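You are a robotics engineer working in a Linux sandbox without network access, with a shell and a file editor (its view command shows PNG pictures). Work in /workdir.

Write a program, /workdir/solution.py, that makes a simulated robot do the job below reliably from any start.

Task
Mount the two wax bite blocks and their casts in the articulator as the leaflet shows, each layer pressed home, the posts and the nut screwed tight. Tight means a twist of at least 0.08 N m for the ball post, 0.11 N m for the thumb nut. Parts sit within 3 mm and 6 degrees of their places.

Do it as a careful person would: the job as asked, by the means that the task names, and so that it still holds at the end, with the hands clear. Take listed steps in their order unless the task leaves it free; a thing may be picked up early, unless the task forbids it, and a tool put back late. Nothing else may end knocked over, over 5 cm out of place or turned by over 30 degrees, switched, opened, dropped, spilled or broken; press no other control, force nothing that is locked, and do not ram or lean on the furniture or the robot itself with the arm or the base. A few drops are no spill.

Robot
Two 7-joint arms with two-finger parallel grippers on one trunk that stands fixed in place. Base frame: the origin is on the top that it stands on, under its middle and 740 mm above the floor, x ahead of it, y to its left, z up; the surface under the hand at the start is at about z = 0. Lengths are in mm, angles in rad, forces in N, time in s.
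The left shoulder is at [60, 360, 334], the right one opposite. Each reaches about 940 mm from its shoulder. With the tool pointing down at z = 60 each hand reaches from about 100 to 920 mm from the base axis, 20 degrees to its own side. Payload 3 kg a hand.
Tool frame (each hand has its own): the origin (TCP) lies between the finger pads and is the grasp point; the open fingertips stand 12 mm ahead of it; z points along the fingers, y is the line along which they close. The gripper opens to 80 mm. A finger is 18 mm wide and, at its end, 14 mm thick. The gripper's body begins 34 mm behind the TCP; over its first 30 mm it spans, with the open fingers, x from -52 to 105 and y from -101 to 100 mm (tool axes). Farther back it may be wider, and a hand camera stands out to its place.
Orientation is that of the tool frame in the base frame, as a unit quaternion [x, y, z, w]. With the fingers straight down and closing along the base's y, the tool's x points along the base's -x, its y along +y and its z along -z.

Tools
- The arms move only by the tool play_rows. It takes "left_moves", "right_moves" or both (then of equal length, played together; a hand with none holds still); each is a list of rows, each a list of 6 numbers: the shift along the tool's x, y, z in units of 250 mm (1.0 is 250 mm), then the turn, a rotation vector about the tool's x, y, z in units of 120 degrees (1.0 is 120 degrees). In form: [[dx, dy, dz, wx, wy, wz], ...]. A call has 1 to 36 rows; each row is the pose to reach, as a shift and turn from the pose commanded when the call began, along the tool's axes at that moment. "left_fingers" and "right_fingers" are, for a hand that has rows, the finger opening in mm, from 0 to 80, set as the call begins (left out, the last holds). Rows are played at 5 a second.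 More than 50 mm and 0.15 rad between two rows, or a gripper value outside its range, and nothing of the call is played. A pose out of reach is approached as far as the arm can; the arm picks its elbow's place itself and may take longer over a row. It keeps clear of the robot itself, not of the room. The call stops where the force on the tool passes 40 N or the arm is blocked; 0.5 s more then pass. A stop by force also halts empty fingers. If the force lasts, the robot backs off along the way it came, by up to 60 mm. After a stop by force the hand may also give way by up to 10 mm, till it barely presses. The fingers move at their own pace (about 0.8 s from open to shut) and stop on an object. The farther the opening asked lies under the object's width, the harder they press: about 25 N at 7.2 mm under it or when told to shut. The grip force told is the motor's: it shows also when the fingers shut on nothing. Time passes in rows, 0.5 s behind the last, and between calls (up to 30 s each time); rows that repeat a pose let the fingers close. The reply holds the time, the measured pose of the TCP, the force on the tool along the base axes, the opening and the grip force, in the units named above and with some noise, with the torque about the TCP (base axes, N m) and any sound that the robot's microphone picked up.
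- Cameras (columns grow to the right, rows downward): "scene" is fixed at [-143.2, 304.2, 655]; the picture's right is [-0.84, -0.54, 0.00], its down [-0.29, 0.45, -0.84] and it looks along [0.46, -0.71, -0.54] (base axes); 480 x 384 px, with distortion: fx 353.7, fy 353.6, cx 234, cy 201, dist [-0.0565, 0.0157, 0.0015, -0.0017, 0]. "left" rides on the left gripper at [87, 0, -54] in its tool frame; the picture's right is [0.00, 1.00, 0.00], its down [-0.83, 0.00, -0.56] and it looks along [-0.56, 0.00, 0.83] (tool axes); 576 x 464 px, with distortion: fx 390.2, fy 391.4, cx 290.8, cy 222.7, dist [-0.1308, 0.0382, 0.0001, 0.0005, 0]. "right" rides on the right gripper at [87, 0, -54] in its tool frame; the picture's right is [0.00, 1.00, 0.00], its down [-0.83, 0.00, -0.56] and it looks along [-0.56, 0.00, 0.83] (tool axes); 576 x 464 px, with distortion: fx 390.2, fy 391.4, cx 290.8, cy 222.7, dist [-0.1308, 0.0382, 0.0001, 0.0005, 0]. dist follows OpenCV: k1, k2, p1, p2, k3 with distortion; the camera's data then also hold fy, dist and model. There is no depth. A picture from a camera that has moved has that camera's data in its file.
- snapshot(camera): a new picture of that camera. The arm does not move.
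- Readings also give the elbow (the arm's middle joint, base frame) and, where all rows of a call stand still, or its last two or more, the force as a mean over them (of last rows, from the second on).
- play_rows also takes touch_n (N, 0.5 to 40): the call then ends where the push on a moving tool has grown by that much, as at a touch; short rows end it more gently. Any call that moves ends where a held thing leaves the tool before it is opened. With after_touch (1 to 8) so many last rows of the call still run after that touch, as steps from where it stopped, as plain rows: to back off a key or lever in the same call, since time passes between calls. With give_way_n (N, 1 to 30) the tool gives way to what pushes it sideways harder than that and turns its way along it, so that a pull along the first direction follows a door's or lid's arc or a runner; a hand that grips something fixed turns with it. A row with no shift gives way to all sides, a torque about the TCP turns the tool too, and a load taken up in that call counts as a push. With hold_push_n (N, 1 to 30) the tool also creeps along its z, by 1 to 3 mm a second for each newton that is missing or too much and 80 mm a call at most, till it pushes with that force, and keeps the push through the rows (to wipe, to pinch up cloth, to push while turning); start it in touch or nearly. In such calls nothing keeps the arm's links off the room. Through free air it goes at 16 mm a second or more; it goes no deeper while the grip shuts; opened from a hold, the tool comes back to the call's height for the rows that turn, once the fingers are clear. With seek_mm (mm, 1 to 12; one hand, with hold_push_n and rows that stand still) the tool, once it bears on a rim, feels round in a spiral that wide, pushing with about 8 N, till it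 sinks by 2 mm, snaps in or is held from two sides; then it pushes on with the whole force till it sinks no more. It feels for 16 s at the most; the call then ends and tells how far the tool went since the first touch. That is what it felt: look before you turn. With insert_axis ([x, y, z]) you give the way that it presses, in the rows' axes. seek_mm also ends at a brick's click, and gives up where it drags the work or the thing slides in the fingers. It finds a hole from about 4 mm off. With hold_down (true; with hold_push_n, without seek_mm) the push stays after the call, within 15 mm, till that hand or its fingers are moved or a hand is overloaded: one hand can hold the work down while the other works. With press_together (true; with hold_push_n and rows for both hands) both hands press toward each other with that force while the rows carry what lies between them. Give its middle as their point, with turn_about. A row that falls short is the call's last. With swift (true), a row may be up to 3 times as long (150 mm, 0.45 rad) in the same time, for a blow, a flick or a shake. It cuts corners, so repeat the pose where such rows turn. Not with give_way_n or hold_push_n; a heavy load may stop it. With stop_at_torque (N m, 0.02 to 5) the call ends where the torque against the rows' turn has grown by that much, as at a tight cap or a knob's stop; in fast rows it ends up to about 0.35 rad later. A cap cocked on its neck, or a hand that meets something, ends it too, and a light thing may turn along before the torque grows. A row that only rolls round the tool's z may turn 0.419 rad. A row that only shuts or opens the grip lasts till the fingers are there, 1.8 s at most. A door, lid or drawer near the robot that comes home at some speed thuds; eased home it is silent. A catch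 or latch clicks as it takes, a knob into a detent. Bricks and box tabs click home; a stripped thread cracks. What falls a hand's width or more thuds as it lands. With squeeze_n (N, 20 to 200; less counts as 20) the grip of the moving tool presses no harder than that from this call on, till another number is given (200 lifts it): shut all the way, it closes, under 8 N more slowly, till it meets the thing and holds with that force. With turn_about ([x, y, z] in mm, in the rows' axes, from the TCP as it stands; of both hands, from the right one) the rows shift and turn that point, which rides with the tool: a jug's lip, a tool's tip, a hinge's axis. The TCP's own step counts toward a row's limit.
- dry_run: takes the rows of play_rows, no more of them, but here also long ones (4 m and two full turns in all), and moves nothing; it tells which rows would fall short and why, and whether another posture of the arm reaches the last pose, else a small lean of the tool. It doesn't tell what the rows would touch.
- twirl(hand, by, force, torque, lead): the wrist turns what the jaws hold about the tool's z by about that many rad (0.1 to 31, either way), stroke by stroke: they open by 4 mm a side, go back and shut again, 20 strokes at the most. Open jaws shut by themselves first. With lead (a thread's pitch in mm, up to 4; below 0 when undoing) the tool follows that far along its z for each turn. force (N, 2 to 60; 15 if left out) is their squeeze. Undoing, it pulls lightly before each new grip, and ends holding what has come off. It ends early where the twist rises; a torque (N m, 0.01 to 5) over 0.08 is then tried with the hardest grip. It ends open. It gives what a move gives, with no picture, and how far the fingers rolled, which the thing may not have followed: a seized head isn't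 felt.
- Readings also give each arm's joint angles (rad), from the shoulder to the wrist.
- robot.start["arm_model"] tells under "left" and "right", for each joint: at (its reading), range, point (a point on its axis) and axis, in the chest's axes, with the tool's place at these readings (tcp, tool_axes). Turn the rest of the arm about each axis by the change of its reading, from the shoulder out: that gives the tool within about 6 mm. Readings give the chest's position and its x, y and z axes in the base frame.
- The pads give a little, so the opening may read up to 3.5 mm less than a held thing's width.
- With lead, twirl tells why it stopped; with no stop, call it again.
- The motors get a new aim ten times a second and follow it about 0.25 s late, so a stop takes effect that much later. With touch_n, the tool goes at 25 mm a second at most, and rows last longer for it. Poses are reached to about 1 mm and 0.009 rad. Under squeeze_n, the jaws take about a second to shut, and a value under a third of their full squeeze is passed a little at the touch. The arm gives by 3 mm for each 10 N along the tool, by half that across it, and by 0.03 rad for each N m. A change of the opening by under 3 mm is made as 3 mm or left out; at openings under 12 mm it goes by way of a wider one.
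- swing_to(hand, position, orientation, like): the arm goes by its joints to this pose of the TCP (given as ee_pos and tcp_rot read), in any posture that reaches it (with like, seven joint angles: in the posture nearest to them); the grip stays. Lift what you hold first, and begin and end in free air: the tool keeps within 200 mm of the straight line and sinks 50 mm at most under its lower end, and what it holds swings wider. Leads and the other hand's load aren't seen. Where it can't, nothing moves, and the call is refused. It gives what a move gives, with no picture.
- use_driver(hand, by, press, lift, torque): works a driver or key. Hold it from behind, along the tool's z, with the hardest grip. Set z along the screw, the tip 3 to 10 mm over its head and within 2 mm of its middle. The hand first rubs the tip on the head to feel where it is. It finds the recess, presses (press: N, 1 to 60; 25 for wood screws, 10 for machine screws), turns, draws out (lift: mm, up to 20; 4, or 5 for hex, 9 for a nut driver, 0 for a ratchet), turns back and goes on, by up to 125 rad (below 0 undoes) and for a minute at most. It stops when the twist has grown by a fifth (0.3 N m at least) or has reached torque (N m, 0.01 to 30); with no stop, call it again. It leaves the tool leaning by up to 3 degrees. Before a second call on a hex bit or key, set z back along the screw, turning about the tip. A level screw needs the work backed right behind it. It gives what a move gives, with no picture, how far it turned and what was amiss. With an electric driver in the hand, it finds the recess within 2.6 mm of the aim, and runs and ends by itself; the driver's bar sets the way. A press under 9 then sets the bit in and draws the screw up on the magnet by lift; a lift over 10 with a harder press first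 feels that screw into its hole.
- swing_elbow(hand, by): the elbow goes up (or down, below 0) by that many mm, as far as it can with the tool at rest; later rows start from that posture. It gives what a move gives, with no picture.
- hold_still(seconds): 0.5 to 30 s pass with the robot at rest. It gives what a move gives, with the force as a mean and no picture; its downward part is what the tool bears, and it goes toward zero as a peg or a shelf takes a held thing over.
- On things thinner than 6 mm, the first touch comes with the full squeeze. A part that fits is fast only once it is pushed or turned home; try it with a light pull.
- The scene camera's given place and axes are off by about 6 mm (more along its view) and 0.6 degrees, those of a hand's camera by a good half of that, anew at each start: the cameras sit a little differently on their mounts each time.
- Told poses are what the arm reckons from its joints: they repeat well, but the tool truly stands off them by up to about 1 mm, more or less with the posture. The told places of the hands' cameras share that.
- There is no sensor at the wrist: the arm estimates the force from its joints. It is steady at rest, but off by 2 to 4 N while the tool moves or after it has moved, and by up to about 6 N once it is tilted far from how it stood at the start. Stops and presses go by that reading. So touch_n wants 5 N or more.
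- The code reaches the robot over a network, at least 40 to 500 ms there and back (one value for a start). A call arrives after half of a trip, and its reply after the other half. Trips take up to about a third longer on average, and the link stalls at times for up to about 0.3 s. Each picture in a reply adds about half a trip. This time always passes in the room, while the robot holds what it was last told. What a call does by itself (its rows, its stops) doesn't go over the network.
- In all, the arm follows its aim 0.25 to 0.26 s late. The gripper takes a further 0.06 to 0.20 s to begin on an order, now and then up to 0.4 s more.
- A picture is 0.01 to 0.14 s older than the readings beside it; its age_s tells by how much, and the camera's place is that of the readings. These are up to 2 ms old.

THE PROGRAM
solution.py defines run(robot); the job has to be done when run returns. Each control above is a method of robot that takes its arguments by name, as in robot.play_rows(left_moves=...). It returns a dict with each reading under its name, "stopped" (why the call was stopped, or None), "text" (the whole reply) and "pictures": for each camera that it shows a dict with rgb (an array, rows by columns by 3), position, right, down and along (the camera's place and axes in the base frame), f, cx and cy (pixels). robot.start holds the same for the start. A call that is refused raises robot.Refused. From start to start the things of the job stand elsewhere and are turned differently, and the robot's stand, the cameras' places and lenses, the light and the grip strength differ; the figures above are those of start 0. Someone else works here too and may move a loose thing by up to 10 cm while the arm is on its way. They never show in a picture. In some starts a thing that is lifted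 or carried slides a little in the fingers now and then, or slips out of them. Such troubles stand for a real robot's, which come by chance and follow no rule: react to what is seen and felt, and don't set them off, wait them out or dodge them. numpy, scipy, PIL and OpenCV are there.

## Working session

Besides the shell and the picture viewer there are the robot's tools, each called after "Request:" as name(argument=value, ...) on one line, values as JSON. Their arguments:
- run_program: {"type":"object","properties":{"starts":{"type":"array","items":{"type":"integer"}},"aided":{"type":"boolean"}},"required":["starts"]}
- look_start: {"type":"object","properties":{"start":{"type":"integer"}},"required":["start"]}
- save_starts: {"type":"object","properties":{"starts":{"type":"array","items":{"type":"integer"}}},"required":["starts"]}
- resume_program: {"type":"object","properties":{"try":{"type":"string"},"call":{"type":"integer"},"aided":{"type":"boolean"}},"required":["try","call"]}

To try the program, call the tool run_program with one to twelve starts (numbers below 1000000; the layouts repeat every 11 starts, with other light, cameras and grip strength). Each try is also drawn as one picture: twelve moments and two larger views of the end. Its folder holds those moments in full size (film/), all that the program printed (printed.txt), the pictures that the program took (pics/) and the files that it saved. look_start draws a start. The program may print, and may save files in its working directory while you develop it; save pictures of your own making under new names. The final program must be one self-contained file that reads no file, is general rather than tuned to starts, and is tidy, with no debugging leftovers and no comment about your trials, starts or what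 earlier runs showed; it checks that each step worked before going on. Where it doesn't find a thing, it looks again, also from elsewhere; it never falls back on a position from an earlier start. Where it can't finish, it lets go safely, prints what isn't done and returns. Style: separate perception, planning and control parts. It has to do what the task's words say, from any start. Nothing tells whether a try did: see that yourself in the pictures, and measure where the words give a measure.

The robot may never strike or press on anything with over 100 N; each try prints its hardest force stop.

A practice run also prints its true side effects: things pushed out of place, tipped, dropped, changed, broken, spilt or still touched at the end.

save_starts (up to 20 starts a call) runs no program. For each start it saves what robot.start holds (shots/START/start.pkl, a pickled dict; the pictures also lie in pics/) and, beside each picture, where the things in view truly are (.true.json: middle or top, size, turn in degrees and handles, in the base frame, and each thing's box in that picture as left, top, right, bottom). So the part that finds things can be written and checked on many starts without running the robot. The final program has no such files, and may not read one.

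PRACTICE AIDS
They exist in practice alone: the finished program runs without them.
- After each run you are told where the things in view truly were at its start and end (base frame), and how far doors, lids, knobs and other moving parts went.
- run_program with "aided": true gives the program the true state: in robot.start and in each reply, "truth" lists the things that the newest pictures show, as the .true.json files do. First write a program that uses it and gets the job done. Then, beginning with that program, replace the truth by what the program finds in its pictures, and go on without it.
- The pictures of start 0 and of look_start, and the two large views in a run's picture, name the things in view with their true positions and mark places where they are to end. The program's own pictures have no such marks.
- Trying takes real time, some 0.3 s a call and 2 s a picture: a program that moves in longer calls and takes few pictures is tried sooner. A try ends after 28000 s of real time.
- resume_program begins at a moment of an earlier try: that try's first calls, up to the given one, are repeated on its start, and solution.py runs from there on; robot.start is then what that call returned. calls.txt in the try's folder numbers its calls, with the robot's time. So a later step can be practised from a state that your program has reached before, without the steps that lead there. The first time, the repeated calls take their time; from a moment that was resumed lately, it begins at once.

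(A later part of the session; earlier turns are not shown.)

```bash
cd /workdir; cat src/40_planning.py
```

```text
# ----------------------------------------------------------------------------------------------
# Planning: postures, clearance, routes and the choice of a grip
# ----------------------------------------------------------------------------------------------

TIGHT, ROOMY, HOVER = 3.0, 24.0, 50.0


class Chain:
    """Kinematics of one arm. The methods work on many postures at once."""

    SWIVELS = (0.0, 0.5, -0.5, 1.0, -1.0)

    def __init__(self, start, side):
        model = start["arm_model"][side]
        chest = pose_of(start["chest position"], np.array(start["chest axes"]).T)
        self.rest, self.limits = np.array(model["at"]), np.array(model["range"])
        self.points, self.axes = apply(chest, model["point"]), unit(np.array(model["axis"]) @ chest[:3, :3].T)
        self.tool = chest @ pose_of(model["tcp"], Rotation.from_matrix(np.array(model["tool_axes"]).T).as_matrix())
        self.shoulder = self.points[1]
        ahead = self.forward([0, 0, 0, 2, 0, 1.1, 0])[0][0, :3, 3] - self.shoulder
        self.facing = np.arctan2(ahead[1], ahead[0])

    def forward(self, joints):
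        """Tool poses, and a point on and the direction of each joint's axis."""
        change = np.atleast_2d(joints) - self.rest
        frame, points, axes = np.tile(np.eye(4), (len(change), 1, 1)), [], []
        for point, axis, angles in zip(self.points, self.axes, change.T):
            points.append(frame[:, :3, :3] @ point + frame[:, :3, 3])
            axes.append(frame[:, :3, :3] @ axis)
            link = np.tile(np.eye(4), (len(change), 1, 1))
            link[:, :3, :3] = Rotation.from_rotvec(np.outer(angles, axis)).as_matrix()
            link[:, :3, 3] = point - link[:, :3, :3] @ point
            frame = frame @ link
        return frame @ self.tool, np.stack(points, 1), np.stack(axes, 1)

    def solve(self, tools, joints):
        """Postures near the given ones, with the third joint kept, and the strain of each (infinite if unsolved)."""
        tools, joints = np.reshape(tools, (-1, 4, 4)), np.array(joints, float, ndmin=2)
        low, high = self.limits[:, 0] + 0.02, self.limits[:, 1] - 0.02
        for _ in range(22):
            reached, points, axes = self.forward(joints)
            twist = Rotation.from_matrix(tools[:, :3, :3] @ reached[:, :3, :3].transpose(0, 2, 1)).as_rotvec()
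            error = np.c_[(tools - reached)[:, :3, 3] / 300, twist]
            if np.abs(error).max() < 1e-4:
                break
            slopes = np.dstack([np.cross(axes, reached[:, None, :3, 3] - points) / 300, axes])
            slopes[:, 2] = 0
            normal = slopes.transpose(0, 2, 1) @ slopes + 1e-3 * np.eye(6)
            step = (slopes @ np.linalg.solve(normal, error[..., None]))[..., 0]
            joints = np.clip(joints + step / np.maximum(1, 2.5 * np.abs(step).max(1, keepdims=True)), low, high)
        return joints, np.where(np.abs(error).max(1) < 1e-3, self.strain(joints), np.inf)

    def strain(self, joints):
        """Cost of being near a joint's limit, near full stretch or twisted."""
        slack = np.minimum(joints - self.limits[:, 0], self.limits[:, 1] - joints)
        slack[:, 3] = np.minimum(slack[:, 3], (joints[:, 3] - 0.5) / 2)
        cramp = np.maximum(0, 1 - slack / (0.3, 0.3, 0.3, 0.2, 0.3, 0.3, 0.4))
        return 3 * (cramp ** 2).sum(1) + np.abs(joints[:, 2]) + 0.2 * np.abs(joints[:, 4])

    def postures(self, *stages):
        """For each tool pose of the first stage, the easiest posture from which the later stages are in reach."""
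        stages = [np.repeat(np.reshape(stage, (-1, 4, 4)), len(self.SWIVELS), 0) for stage in stages]
        tools = stages[0]
        wrists = tools[:, :3, 3] - 200 * tools[:, :3, 2] - self.shoulder
        joints = np.tile([0, 0, 0, 2.2, 0, 0.95, 0], (len(tools), 1))
        joints[:, 2] = np.tile(self.SWIVELS, len(tools) // len(self.SWIVELS))
        joints[:, 0] = (np.arctan2(wrists[:, 1], wrists[:, 0]) - self.facing) * np.sign(self.axes[0, 2]) - joints[:, 2]
        guess, _, axes = self.forward(joints)
        roll = np.arctan2((np.cross(guess[:, :3, 1], tools[:, :3, 1]) * axes[:, 6]).sum(1),
                          (guess[:, :3, 1] * tools[:, :3, 1]).sum(1))
        middle = self.limits[6].mean()
        joints[:, 6] = middle + np.radians(wrap(np.degrees(roll - middle)))
        joints, strain = self.solve(tools, joints)
        later = joints.copy()
        for stage in stages[1:]:
            fit = np.isfinite(strain)
            if fit.any():
                later[fit], more = self.solve(stage[fit], later[fit])
                strain[fit] = np.maximum(strain[fit], more)
        strain = strain.reshape(-1, len(self.SWIVELS))
        best = strain.argmin(1) + np.arange(len(strain)) * len(self.SWIVELS)
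        return joints[best], strain.min(1)

    def column(self):
        """Balls (x, y, z, radius) that fill the room which the robot keeps free round this arm's pedestal."""
        return np.c_[np.linspace(self.shoulder * (1, 1, 0), self.shoulder, 12), np.full(12, 101)]

    def links(self, joints):
        """Balls that fill the shoulder and upper arm, and balls that fill the forearm and, last, the wrist."""
        tool, (_, shoulder, bend, elbow, _, wrist, hand), axes = (item[0] for item in self.forward(joints))
        upper = np.vstack([np.linspace(shoulder - 60 * axes[1], shoulder + 60 * axes[1], 3), np.linspace(shoulder, bend, 6)])
        lower = np.vstack([np.linspace(elbow, wrist, 7), wrist + 65 * axes[5], hand - 85 * tool[:3, 2], hand - 125 * tool[:3, 2]])
        return np.c_[upper, np.full(len(upper), 60)], np.c_[lower, np.full(len(lower), 50)]

    def bulk(self, joints):
        """Balls that fill the whole arm with its hand, and a margin."""
        hand = apply(self.forward(joints)[0][0], [(0, -70, -70), (0, 70, -70), (70, 0, -70), (0, 0, -25)])
        return joined([*self.links(joints), np.c_[hand, np.full(len(hand), 50)]]) + (0, 0, 0, 20)


def box_gap(boxes, pose, balls):
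    """Smallest distance, up to ROOMY, between (low, high) boxes in a frame and (x, y, z, radius) balls."""
    local, reach = apply(inverse(pose), balls[:, :3]), balls[:, 3:] + ROOMY
    near = ((local > boxes[:, 0].min(0) - reach) & (local < boxes[:, 1].max(0) + reach)).all(1)
    beyond = np.maximum(boxes[:, 0] - local[near, None], local[near, None] - boxes[:, 1])
    gaps = np.linalg.norm(np.maximum(beyond, 0), axis=2) + np.minimum(beyond.max(2), 0)
    return float((gaps - balls[near, 3:]).min(initial=ROOMY))


def ball_gap(first, second):
    return float((cdist(first[:, :3], second[:, :3]) - first[:, 3:] - second[:, 3]).min(initial=np.inf))


def lowest(boxes, pose):
    return float((boxes * pose[2, :3]).min(1).sum(1).min() + pose[2, 3])


def crowding(gap):
    return np.where(gap > TIGHT, 5 * np.maximum(0, 1 - gap / ROOMY) ** 2, np.inf)


class Space:
    """What one arm has to keep clear of. Friends are things whose place is well known and that the fingers may touch."""

    def __init__(self, chain, partner, partner_joints, fixtures, things, friends=()):
        self.chain = chain
        balls = {part: placed_balls(part.mesh, pose) for part, pose in things.items()}
        self.friends = joined(balls[part] for part in balls if part in friends)
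        self.strangers = joined([fixtures, *(balls[part] for part in balls if part not in friends)])
        self.room = joined([self.friends, self.strangers])
        self.columns = joined([chain.column(), partner.column()])
        self.body = joined([self.columns, partner.bulk(partner_joints)])
        self.tall = joined([self.room[self.room[:, 2] + self.room[:, 3] > 50], partner.bulk(partner_joints)])

    def body_gap(self, tool):
        return min(box_gap(PALM_BOXES, tool, self.body), box_gap(CAMERA_BOXES, tool, self.body) + 9)

    def hand_gap(self, tool, opening):
        known = min(lowest(HAND_BOXES, tool), box_gap(HAND_BOXES, tool, self.friends), self.body_gap(tool))
        return min(max(known, 2 * known - TIGHT), box_gap(HAND_BOXES, tool, self.strangers),
                   2 * box_gap(finger_boxes(opening), tool, self.strangers))

    def arm_gap(self, joints):
        upper, lower = self.chain.links(joints)
        return min(ball_gap(np.vstack([upper, lower]), self.tall), ball_gap(lower[-4:], self.columns), lower[:, 2].min() - 50)

    def carry_gap(self, tool, opening, load):
        """The room round hand and load; load is None or (mesh, its pose in the tool)."""
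        shapes = [(gripper_boxes(opening), tool)]
        if load:
            shapes.append((np.array([(load[0].points.min(0), load[0].points.max(0))]), tool @ load[1]))
        return min(min(lowest(*shape), box_gap(*shape, self.room), box_gap(*shape, self.body)) for shape in shapes)

    def way_gap(self, joints, opening, load):
        return min(self.arm_gap(joints) + 4, self.carry_gap(self.chain.forward(joints)[0][0], opening, load))

    def stances(self, tools, opening, rise):
        """Cost (infinite if impossible) of working at each tool pose, and the posture so much above it."""
        tools, gaps = np.reshape(tools, (-1, 4, 4)), []
        for tool in tools:
            gap = self.hand_gap(tool, opening)
            for z in np.linspace(rise, 0, 2 + int(rise / 40), endpoint=False) if gap > TIGHT else ():
                gap = min(gap, self.hand_gap(shift(z=z) @ tool, opening))
            gaps.append(gap)
        gaps, costs, joints = np.array(gaps), np.full(len(tools), np.inf), np.zeros((len(tools), 7))
        clear = gaps > TIGHT
        if clear.any():
            joints[clear], costs[clear] = self.chain.postures(*(shift(z=z) @ tools[clear] for z in (rise, rise / 2, 0)))
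            reached = np.flatnonzero(np.isfinite(costs))
            for index, low in zip(reached, self.chain.solve(tools[reached], joints[reached])[0] if len(reached) else ()):
                gaps[index] = min(gaps[index], self.arm_gap(joints[index]), self.arm_gap(low))
        return costs + crowding(gaps), joints

    def way_up(self, joints, height, aside, opening, load):
        """A posture with room round the tool, at this height or above and about so far aside, that is reached in a
        straight line; or None."""
        tool = self.chain.forward(joints)[0][0]
        least = min(self.way_gap(joints, opening, load) - 2, 10)
        top = shift(*aside) @ (at_height(tool, height) if tool[2, 3] < height - 10 else tool)
        offsets = [(0, 0), *(reach * spin((0, 0, np.radians(yaw)))[:2, 0] for reach in (25, 60, 120) for yaw in range(0, 360, 45))]
        offsets.sort(key=lambda offset: np.hypot(*offset) / 12 - self.carry_gap(shift(*offset) @ top, opening, load))
        for offset in offsets:
            end = shift(*offset) @ top
            tools = [between(tool, end, share) for share in np.linspace(0, 1, int(distance(tool, end) / 15) + 2)[1:]]
            found, strain = self.chain.solve(tools, np.tile(joints, (len(tools), 1)))
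            if np.isfinite(strain).all() and all(self.way_gap(posture, opening, load) > least for posture in found):
                return found[-1]
        return None

    def route(self, start, goal, opening, load=None):
        """Two postures: rise from the start to the first, swing to the second and sink to the goal. None if there is no way."""
        best, room = None, 12.0
        for aside, height in itertools.product(((0, 0), (60, 0), (0, 60), (0, -60)), (0, 110, 150, 200, 260, 330, 420)):
            ends = [self.way_up(joints, height, aside, opening, load) for joints in (start, goal)]
            if ends[0] is not None and ends[1] is not None:
                steps = np.linspace(*ends, int(np.abs(ends[1] - ends[0]).max() / 0.04) + 3)
                gap = min(self.way_gap(joints, opening, load) for joints in steps)
                if gap > room:
                    best, room = ends, gap
            if room > ROOMY - 3 or (best and height > 400):
                break
        return best


@dataclass(frozen=True)
class Hold:
    """One way for one hand to hold a part."""
    side: str
    grip: Grip
    yaw: float
    tilt: float
    roll: float = 0.0

    @property
    def pose(self):
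        return self.grip.pose(self.yaw, self.tilt, self.roll)

    @property
    def cost(self):
        return self.grip.cost + abs(self.tilt) / 50 + abs(self.roll) / 5


@dataclass
class Move:
    """Take a part in one hold and bring it to the goal in the other; they differ in yaw only for round parts."""
    part: Part
    cost: float = np.inf
    take: Hold = None
    put: Hold = None
    goal: np.ndarray = None


def cheapest(part, moves):
    return min(moves, key=lambda move: move.cost, default=Move(part))


class Planner:
    """Chooses holds, resting places and a place for the base. Things are given as {part: pose}."""

    TILTS = (0, -7, -14, -20, -26, 10, 18, 26, 33, 40, 47)
    EASY = 4.0

    def __init__(self, chains, bench):
        self.chains, self.bench, self.banned = chains, bench, set()
        self.parks = {side: chain.postures(shift(280, chain.shoulder[1], 700) @ DOWN)[0][0] for side, chain in chains.items()}

    def space(self, side, things, friends=()):
        """The space of one arm while the other is parked."""
        other = next(name for name in self.chains if name != side)
        return Space(self.chains[side], self.chains[other], self.parks[other], self.bench.fixtures, things, friends)

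    @contextlib.contextmanager
    def trying(self, part, hold):
        """If the arm turns out to be blocked in this hold, neither it nor one much like it is chosen again."""
        try:
            yield
        except Blocked:
            self.banned |= {(part, replace(hold, yaw=(hold.yaw + step) % 360)) for step in (-10, 0, 10)}
            raise

    def holds(self, part, grips, rolls=(0,)):
        holds = (Hold(side, grip, yaw % 360, tilt, roll) for side in self.chains for grip in grips for yaw in grip.turns
                 for tilt in self.TILTS for roll in rolls if not (grip.aside and abs(tilt) < 18))
        return [hold for hold in holds if (part, hold) not in self.banned]

    def rate(self, holds, pose, things, friends, rise):
        """Costs of those holds that are possible on a part at this pose."""
        costs, spaces = {}, {side: self.space(side, things, friends) for side in {hold.side for hold in holds}}
        for (side, grip), group in itertools.groupby(holds, lambda hold: (hold.side, hold.grip)):
            group = list(group)
            found = spaces[side].stances([pose @ hold.pose for hold in group], grip.opening, rise)[0]
            costs.update({hold: cost for hold, cost in zip(group, found) if np.isfinite(cost)})
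        return costs

    def takes(self, part, things, holds=None):
        holds = holds or self.holds(part, part.grips, part.rolls)
        friends = [part, *(before(part) if on_articulator(part, things) else ())]
        costs = self.rate(holds, things[part], things, friends, lift_height(part, things))
        return {hold: cost + hold.cost for hold, cost in costs.items()}

    def puts(self, part, things):
        """Costs of the holds with which the part can be brought to its seat."""
        holds = self.holds(part, [grip for grip in part.grips if not grip.rough])
        return self.rate(holds, seat_of(part, things), without(things, part), before(part), approach_height(part))

    def turning(self, part, things):
        """The easiest upright hold on a screw that stands on its stud, and the stroke for which there is room; or None."""
        holds = [hold for hold in self.holds(part, part.grips) if not hold.tilt]
        costs = self.rate(holds, seat_of(part, things), without(things, part), before(part), HOVER)
        strokes = {(hold, stroke): 60 / stroke + max(costs.get(replace(hold, yaw=(hold.yaw - step) % 360), np.inf)
                                                     for step in range(0, stroke + 1, 10))
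                   for hold in costs for stroke in (30, 60, 80)}
        return min((way for way in strokes if np.isfinite(strokes[way])), key=strokes.get, default=None)

    def push(self, part, things):
        """The easiest way to set the fingertips on top of a layer, or None."""
        friends = [BASE, *(other for other in LEAFLET if on_articulator(other, things))]
        costs = self.rate(self.holds(part, [part.push]), things[part], things, friends, HOVER)
        return min(costs, key=lambda hold: costs[hold] + hold.cost, default=None)

    @staticmethod
    def pair(part, takes, puts, goal):
        """The cheapest move that these takes and puts allow."""
        def key(hold):
            return replace(hold, yaw=0) if part.round else hold
        best = {key(hold): hold for hold in sorted(puts, key=puts.get, reverse=True)}
        return cheapest(part, (Move(part, cost + puts[best[key(hold)]], hold, best[key(hold)], goal)
                               for hold, cost in takes.items() if key(hold) in best))

    def relay(self, part, things, later, fits=lambda spot: True):
        """A move to a fitting spot from where the part is easy to mount when the things stand as they will later."""
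        takes, puts, best = self.takes(part, things), self.puts(part, later), Move(part)
        if not takes or not puts or part.kind in RACK_HOLES:
            return best
        onwards = {hold: cost + hold.cost for hold, cost in puts.items()}
        firsts, seconds = varied(takes, 5 if part.round else 10), varied(onwards, 5 if part.round else 40)
        least = min(takes.values()) + min(onwards.values())
        if part.round:
            firsts, seconds = ([replace(hold, yaw=(hold.yaw + step) % 360) for hold in holds for step in range(0, 360, 60)]
                               for holds in (firsts, seconds))
        for tried, spot in enumerate(filter(fits, self.bench.free_spots(part, things, later))):
            move = self.pair(part, takes, self.rate(firsts, spot, {**things, part: spot}, [part], HOVER), spot)
            if move.cost < best.cost:
                onward = self.pair(part, self.takes(part, {**later, part: spot}, seconds), puts, spot)
                best = cheapest(part, [best, replace(move, cost=move.cost + onward.cost)])
            if best.cost < least + 0.5 + tried / 8:
                break
        return best

    def unblock(self, part, things, worth):
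        """A move that takes a loose neighbour out of the hand's way to the part, if all that costs less than worth."""
        loose = [other for other in LEAFLET[LEAFLET.index(part) + 1:] if other.kind not in RACK_HOLES]

        def clear(hold, other, pose):
            return box_gap(gripper_boxes(hold.grip.opening), things[part] @ hold.pose, placed_balls(other.mesh, pose)) > 12

        takes = self.takes(part, {thing: pose for thing, pose in things.items() if thing not in loose})
        ways = [(cost + 2 * len(blockers), hold, blockers) for hold, cost in takes.items()
                for blockers in [[other for other in loose if not clear(hold, other, things[other])]] if blockers]
        for cost, hold, blockers in sorted(ways, key=lambda way: way[0])[:5]:
            for other in blockers if cost < worth else ():
                move = self.relay(other, things, assembled(other, things), functools.partial(clear, hold, other))
                if move.cost < worth + self.EASY:
                    return move
        return Move(part)

    def set_free(self, part, things):
        """A move that takes away a later part which mounting this one would shut in."""
        after = {**things, part: seat_of(part, things)}
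        for other in LEAFLET[LEAFLET.index(part) + 1:]:
            if other.round or distance(things[other], things[BASE]) > 200:
                continue
            then = min(self.takes(other, after).values(), default=np.inf)
            if then > self.EASY - 1 and min(self.takes(other, things).values(), default=np.inf) < then - 1:
                move = self.relay(other, things, assembled(other, things))
                if move.take:
                    return move
        return Move(part)

    def towards_mounting(self, part, things):
        """The next move: of the part to its seat, or of any part to a spot where that makes things easier."""
        early = self.set_free(part, things)
        if early.take:
            return early
        takes = self.takes(part, things)
        move = self.pair(part, takes, self.puts(part, things), seat_of(part, things))
        if move.cost > self.EASY:
            clearing = self.unblock(part, things, min(takes.values(), default=np.inf) - 0.5)
            if clearing.take:
                return clearing
            detour = self.relay(part, things, things)
            move = detour if detour.cost + 1.0 < move.cost else move
        return move

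    def screwing_strain(self, bases):
        """For each pose of the base, how hard it is to hold its screws from straight above."""
        tools = np.array([[[base @ part.seat @ part.grips[0].pose(yaw, 0) for yaw in ALONG]
                           for part in LEAFLET if part.torque] for base in bases])
        strains = [chain.postures(above(tools, HOVER), tools)[1].reshape(tools.shape[:3]) for chain in self.chains.values()]
        return np.min(strains, (0, 3)).sum(1)

    def towards_room(self, things):
        """If the base stands too near an arm for screwing: a drag of it, or a move of what lies in the way of that."""
        base = things[BASE]
        if self.screwing_strain([base])[0] < 2:
            return Move(BASE)
        goals = [base @ shift(x, y) @ turn("z", yaw) for x in range(-30, 31, 10) for y in range(40, 141, 20) for yaw in (-10, 0, 10)]
        others = {part: placed_balls(part.mesh, pose) for part, pose in without(things, BASE).items()}
        fixtures, ways = self.bench.fixtures[np.linalg.norm(self.bench.fixtures[:, :3] - base[:3, 3], axis=1) < 330], []
        for goal, strain in zip(goals, self.screwing_strain(goals)):
            swept = joined(placed_balls(BASE.mesh, between(base, goal, share))[::3] for share in (0.25, 0.5, 0.75, 1))
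            if np.isfinite(strain) and ball_gap(swept, fixtures) > 50:
                gaps = {part: ball_gap(swept, balls) for part, balls in others.items()}
                tight = sum(2.0 if gap < 10 else float(crowding(gap)) for gap in gaps.values())
                ways.append((strain + tight + distance(base, goal) / 200, goal, [part for part in gaps if gaps[part] < 10]))
        for _, goal, blockers in sorted(ways, key=lambda way: way[0])[:8]:
            moved = {**things, BASE: goal}
            move = (self.relay(blockers[0], things, assembled(blockers[0], moved)) if blockers else
                    self.pair(BASE, self.takes(BASE, things), self.takes(BASE, moved), goal))
            if move.take:
                return move
        return Move(BASE)


def varied(costs, count):
    """The cheapest holds, one of each hand, grip, direction and kind of tilt."""
    best = {(hold.side, hold.grip, hold.yaw // 45, round(hold.tilt / 22)): hold for hold in sorted(costs, key=costs.get, reverse=True)}
    return sorted(best.values(), key=costs.get)[:count]


def approach_height(part):
    """From how high above its seat a part has to come straight down."""
    return part.lead_in + 30


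def lift_height(part, things):
    return approach_height(part) if on_articulator(part, things) else HOVER
```

```bash
cd /workdir; cat src/60_job.py
```

```text
# ----------------------------------------------------------------------------------------------
# Handling: both arms, moving about and moving parts
# ----------------------------------------------------------------------------------------------

@dataclass
class Load:
    """A part in a hand, with its pose in the tool frame and the hold and pose in which it was taken."""
    arm: Arm
    part: Part
    in_hand: np.ndarray
    hold: Hold
    origin: np.ndarray

    @property
    def pose(self):
        return self.arm.pose @ self.in_hand

    def tool_for(self, goal, hold):
        """The tool pose that brings the part to the goal; a round part may turn so that the hand stays as planned."""
        yaw = yaw_of(hold.pose @ self.in_hand) if self.part.round else 0
        return goal @ turn("z", yaw) @ inverse(self.in_hand)


class Hands:
    def __init__(self, robot):
        self.sounds = []
        self.arms = {side: Arm(robot, side, self.sounds) for side in ("left", "right")}
        self.bench = Bench(joined(arm.chain.column() for arm in self.arms.values()))
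        self.planner = Planner({side: arm.chain for side, arm in self.arms.items()}, self.bench)
        self.things = self.bench.things
        self.load = None

    # Getting about

    def swing(self, arm, joints):
        """Go to a posture; if there is no direct way, by way of the parking place."""
        try:
            self.swing_directly(arm, joints)
        except Blocked:
            self.swing_directly(arm, self.planner.parks[arm.side])
            self.swing_directly(arm, joints)

    def swing_directly(self, arm, joints):
        if np.abs(arm.joints - joints).max() < 0.05:
            return
        load = self.load if self.load and self.load.arm is arm else None
        space = self.planner.space(arm.side, without(self.things, load and load.part))
        way = space.route(arm.joints, joints, arm.opening, load and (load.part.mesh, load.in_hand))
        if way is None:
            raise Blocked(f"there is no free way for the {arm.side} arm")
        risen, _, goal = arm.chain.forward([*way, joints])[0]
        if distance(arm.pose, risen) > 5 and not arm.glide(risen, pace=15):
            raise Setback(f"the {arm.side} hand was stopped as it rose")
        arm.swing(way[1])
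        if distance(arm.pose, goal) > 5:
            roomy = space.way_gap(joints, arm.opening, None) > 15
            if not (arm.glide(goal, pace=15) if roomy else arm.creep(goal)):
                raise Setback(f"the {arm.side} hand was stopped as it sank")

    def park(self, arm):
        self.swing(arm, self.planner.parks[arm.side])

    def hover(self, arm, tool, height):
        """Bring the tool over a pose, in a posture from which it can go straight down."""
        self.park(next(other for other in self.arms.values() if other is not arm))
        joints, strain = arm.chain.postures(*(above(tool, z) for z in (height, height / 2, 0)))
        if not np.isfinite(strain[0]):
            raise Blocked(f"the {arm.side} arm does not reach")
        self.swing(arm, joints[0])
        self.check_load()
        if not arm.can_reach(tool):
            raise Blocked(f"the {arm.side} arm cannot go down there")

    def approach(self, part, hold):
        """Bring the open hand over a part and return the arm with its picture."""
        arm = self.arms[hold.side]
        arm.open_to(hold.grip.opening)
        with self.planner.trying(part, hold):
            self.hover(arm, self.things[part] @ hold.pose, HOVER)
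        return arm, arm.look()

    # Looking round

    def get_ready(self):
        """Park the arms and find out how their cameras sit."""
        for arm in sorted(self.arms.values(), key=lambda arm: -arm.pose[0, 3]):
            arm.glide(at_height(arm.pose, max(arm.pose[2, 3], 380)))
            arm.swing(self.planner.parks[arm.side])
        for arm in self.arms.values():
            fits = []
            while len(fits) < 3 and not any(fit.support > 0.5 for fit in fits):
                if fits:
                    arm.glide(shift(60, 0, -40) @ arm.pose @ turn("z", 25))
                views = []
                for opening in (20, 50, 80):
                    arm.open_to(opening)
                    views.append(arm.look())
                fits.append(camera_correction(views))
            arm.correction = best_fit(fits).pose

    def overview(self, x, offset):
        """Pictures from straight above along the bench; each arm takes those of its side."""
        shots = []
        for side, ys in (("left", (80, 320, 560)), ("right", (-160, -400, -640))):
            arm, views = self.arms[side], []
            self.park(self.arms["right" if side == "left" else "left"])
            arm.open_to(80)
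            for y in ys:
                camera = pose_of((x, y + offset, 450), [[0, 1, 0], [1, 0, 0], [0, 0, -1]])
                joints, strain = arm.chain.postures(camera @ inverse(CAMERA_MOUNT))
                if np.isfinite(strain[0]):
                    with contextlib.suppress(Blocked):
                        self.swing(arm, joints[0])
                        views.append(arm.look())
            if views and arm.mat is None:
                arm.mat = mat_hue(views)
            shots += [(view, arm.mat) for view in views]
        return Overview(shots)

    def survey(self, mounted):
        """Find everything anew; if something is missing, look again from elsewhere."""
        for station in ((330, 0), (400, 120)):
            with contextlib.suppress(NotFound):
                return self.bench.survey(self.overview(*station), mounted)
        self.bench.survey(self.overview(260, -60), mounted)

    # Taking and setting down

    def check_load(self):
        if self.load and self.load.arm.opening < 4:
            part, self.load = self.load.part, None
            raise Setback(f"the {part.name} slipped out of the fingers")

    def take(self, part, hold):
        arm, view = self.approach(part, hold)
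        seen = self.bench.locate_standing(view, part)
        with self.planner.trying(part, hold):
            if not arm.creep(above(seen @ hold.pose, 30), seen @ hold.pose):
                raise Blocked(f"the hand touched something on its way down to the {part.name}")
        arm.grasp(part.squeeze)
        if abs(arm.opening - hold.grip.width) > 5:
            raise Setback(f"the fingers did not close on the {part.name} as they should")
        self.load = Load(arm, part, inverse(arm.pose) @ seen, hold, seen)
        return arm

    def pick_up(self, part, hold):
        arm, height = self.take(part, hold), lift_height(part, self.things)
        if not arm.creep(shift(*height * self.load.origin[:3, 2]) @ arm.pose, touch=20):
            raise Setback(f"the {part.name} was held back as it was lifted")
        self.check_load()

    def look_at_load(self):
        load = self.load
        self.check_load()
        view = load.arm.look()
        load.in_hand = measure_held(view, load.part, load.in_hand)
        self.things[load.part] = load.pose
        return view

    def let_go(self):
        load, self.load = self.load, None
        self.things[load.part] = load.pose
        self.back_off(load.arm, load.hold.grip.opening)

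    @staticmethod
    def back_off(arm, opening):
        arm.open_to(opening)
        arm.creep(above(arm.pose, HOVER), touch=20)

    def set_down(self, spot, hold):
        load, arm = self.load, self.load.arm
        self.hover(arm, spot @ hold.pose, HOVER)
        view = self.look_at_load()
        if rack_hole_at(load.part, spot, self.things) is not None:
            self.bench.locate(view, RACK)
            spot = rack_hole_at(load.part, spot, self.things)
        tool = load.tool_for(spot, hold)
        if not arm.creep(above(tool, 4)):
            raise Setback(f"the spot for the {load.part.name} is not free")
        arm.ease(arm.press(5, tool[2, 3] - 4))
        self.let_go()
        self.things[load.part] = at_height(level(self.things[load.part]), spot[2, 3])

    def relocate(self, move):
        """Carry a loose part to another spot; the base, which is heavy, is only raised a little and dragged."""
        if move.part is not BASE:
            self.pick_up(move.part, move.take)
            with self.planner.trying(move.part, move.put):
                return self.set_down(move.goal, move.put)
        arm = self.take(BASE, move.take)
        goal = self.load.tool_for(at_height(move.goal, self.load.origin[2, 3]), move.put)
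        arm.glide(above(arm.pose, 1.5), above(goal, 1.5), goal, pace=4, spin_pace=2)
        self.let_go()
        self.bench.locate(arm.look(), BASE)

    def come_clear(self):
        """After a setback: put back what is held, and lift the hands off the work."""
        load = self.load
        if load and load.part is not BASE:
            with contextlib.suppress(Setback):
                load.arm.creep(above(load.arm.pose, load.part.lead_in + 10), touch=20)
                self.set_down(level(load.origin), load.hold)
        if self.load:
            self.load.arm.creep(at_height(self.load.arm.pose, self.load.hold.pose[2, 3]), touch=6)
            self.let_go()
        for arm in self.arms.values():
            if arm.pose[2, 3] < 200:
                self.back_off(arm, min(80, arm.opening + 8 * arm.gripping))


# ----------------------------------------------------------------------------------------------
# The job
# ----------------------------------------------------------------------------------------------

class Job(Hands):
    ATTEMPTS = 8

    def __init__(self, robot):
        super().__init__(robot)
        self.mounted, self.written_off = [], 0

    def run(self):
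        try:
            self.get_ready()
            self.survey([])
            self.persist(self.make_room)
            for part in LEAFLET:
                self.persist(self.mount, part)
                self.mounted.append(part)
            print("The articulator is assembled.")
        except Setback as setback:
            print(f"Stopped: {setback}. Not done: {', '.join(part.name for part in LEAFLET[len(self.mounted):])}.")
        for arm in self.arms.values():
            with contextlib.suppress(Setback):
                self.park(arm)

    def persist(self, step, *arguments):
        """Do a step; after a setback come clear, look at everything anew and try again."""
        for attempts_left in reversed(range(self.ATTEMPTS)):
            try:
                return step(*arguments)
            except Setback as setback:
                self.come_clear()
                if not attempts_left:
                    raise
                print(f"Trying again: {setback}.")
                self.survey(self.mounted)

    def make_room(self):
        for _ in range(4):
            move = self.planner.towards_room(self.things)
            if not move.take:
                break
            self.relocate(move)

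    def mount(self, part):
        if not seated(part, self.things, part.thread + 2):
            self.put_on(self.bring(part))
            if not seated(part, self.things, part.thread + 2):
                raise Setback(f"the {part.name} did not land on its seat")
        if part.thread:
            self.tighten(part)
        self.press_layers(part)
        if not seated(part, self.things):
            raise Setback(f"the {part.name} is not down on its seat")

    def loose_layers(self, part):
        """How many of the push fits up to this part have not been heard to snap home, or have popped out since."""
        fits = sum(other.snaps for other in {*self.mounted, part})
        return fits - self.sounds.count("snap") + self.sounds.count("pop") - self.written_off

    def press_layers(self, part):
        """Press on the newest push fit, or on top of the stack, until all of them are home."""
        top = next(other for other in (part, *self.mounted[::-1]) if other.snaps and (other is part or other is not TABLE))
        for force in (29, 36):
            if self.loose_layers(part) > 0:
                self.push_home(top, force)
        if self.loose_layers(part) > 0 and NUT in self.mounted:
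            self.tighten(NUT)
        if self.loose_layers(part) > 0:
            print(f"A layer under the {top.name} was pressed hard, but was not heard to snap home.")
        self.written_off += self.loose_layers(part)

    def bring(self, part):
        """Take the part and hold it over its seat; returns the hold for putting it on."""
        for _ in range(6):
            move = self.planner.towards_mounting(part, self.things)
            if not move.take:
                break
            if move.part is part and distance(move.goal, seat_of(part, self.things)) < 1:
                self.pick_up(part, move.take)
                with self.planner.trying(part, move.put):
                    self.hover(self.load.arm, move.goal @ move.put.pose, approach_height(part))
                return move.put
            self.relocate(move)
        self.planner.banned.clear()
        raise Setback(f"there is no room to take the {part.name} and put it on")

    def aim(self, hold):
        """Hold the load just over its seat, measure both in one picture, and return the tool pose for the seat."""
        load, part = self.load, self.load.part
        if not load.arm.creep(above(load.tool_for(seat_of(part, self.things), hold), part.lead_in + 8)):
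            raise Setback(f"the {part.name} touched something on its way")
        view = self.look_at_load()
        self.bench.locate_articulator(view, part)
        seat = seat_of(part, self.things)
        if part is PIN:
            seat[:2, 3] = apply(self.bench.locate(view, TOP_ARM, (1, 1, 0.1, 0.1, 0.1, 1)), (*PEG, 17))[:2]
        return load.tool_for(seat, hold)

    def lower(self, tool):
        """Bring the load down, feeling its way where it enters and where it lands; returns how high it stayed."""
        arm, part, floor = self.load.arm, self.load.part, tool[2, 3]
        arm.arrive(above(tool, part.lead_in + 5), pace=5)
        arm.creep(above(tool, part.lead_in), touch=6)
        for _ in range(4):
            last = arm.pose[2, 3] < floor + 14
            load = arm.press(part.force, floor - 3 if last else arm.pose[2, 3] - 9)
            if last or load[2] >= part.force:
                break
            if not arm.glide(at_height(arm.pose, floor + 4), pace=2.5, touch_n=7):
                arm.glide(above(arm.pose, 3), rest=2)
        height = arm.pose[2, 3] - floor
        arm.ease(load)
        return height

    def put_on(self, hold):
        arm, part = self.load.arm, self.load.part
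        for _ in range(3):
            height = self.lower(self.aim(hold))
            self.check_load()
            guided = part is PIN and height < PIN.lead_in - 25
            if guided or height < part.thread + 4 or (part.snaps and self.loose_layers(part) <= 0):
                self.let_go()
                return self.bench.inspect(arm.look(), part)
            arm.creep(above(arm.pose, part.lead_in + 8 - height), touch=20)
        raise Setback(f"the {part.name} does not go down onto its seat")

    def push_home(self, part, force):
        hold = self.planner.push(part, self.things)
        if hold is None:
            raise Setback(f"there is no room to press on the {part.name}")
        arm, view = self.approach(part, hold)
        self.bench.inspect(view, part)
        tool = seat_of(part, self.things) @ level(off_seat(part, self.things)) @ hold.pose
        arm.creep(above(tool, 6))
        arm.press(force, tool[2, 3] - 10, step=1.5)
        arm.creep(above(tool, HOVER), touch=20)
        self.bench.inspect(arm.look(), part)

    def tighten(self, part):
        """Screw a part down its stud, stroke by stroke, until it takes the torque."""
        way = self.planner.turning(part, self.things)
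        if way is None:
            raise Setback(f"there is no room to turn the {part.name}")
        hold, stroke = way
        height = np.clip(off_seat(part, self.things)[2, 3], 0, part.thread)
        self.things[part] = above(seat_of(part, self.things), height)
        arm, view = self.approach(part, hold)
        axis = self.bench.inspect(view, part) @ shift(z=hold.pose[2, 3])
        tool = seat_of(part, self.things) @ hold.pose
        tool[:2, 3] = axis[:2, 3]
        arm.creep(above(tool, height))
        turned, rescues = 0, 0
        for _ in range(int(360 * (part.thread / PITCH + 5) / stroke)):
            start = above(tool, max(0, height - turned * PITCH / 360))
            tight = self.screw_stroke(arm, part, start, stroke)
            turned += stroke
            if part is NUT and self.loose_layers(part) > 0 and rescues < 8:
                undone = self.rock_home(arm, start, stroke)
                turned, rescues, tight = turned - undone, rescues + 1, tight and not undone
            if tight:
                self.back_off(arm, hold.grip.opening)
                return self.bench.inspect(arm.look(), part)
        raise Setback(f"the {part.name} does not get tight")

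    @staticmethod
    def screw_stroke(arm, part, start, stroke):
        """One stroke; the nut is pushed down meanwhile, since its stud could work the wax layers loose."""
        if arm.gripping:
            arm.open_to(part.grips[0].opening)
        arm.glide(start, spin_pace=8.4, rest=2)
        if part is NUT:
            arm.grasp(20)
            arm.glide(above(arm.pose, -4), rest=2)
        return arm.twirl(stroke, 20, part.torque)

    def rock_home(self, arm, start, stroke):
        """Press a layer that has popped out home again through the nut; if it is twisted, turn the nut back until
        it snaps. Returns by how much the nut was turned back."""
        arm.open_to(NUT.grips[0].opening)
        arm.glide(start @ turn("z", stroke), spin_pace=8.4, rest=2)
        arm.grasp(200)
        load, undone = arm.press(22, start[2, 3] - 3, step=1.5), 0
        while self.loose_layers(NUT) > 0 and undone < stroke:
            arm.glide(arm.pose @ turn("z", -10), rest=2)
            undone += 10
        arm.ease(load * (0, 0, 0.7))
        arm.open_to(NUT.grips[0].opening)
        return undone


def run(robot):
    Job(robot).run()
```

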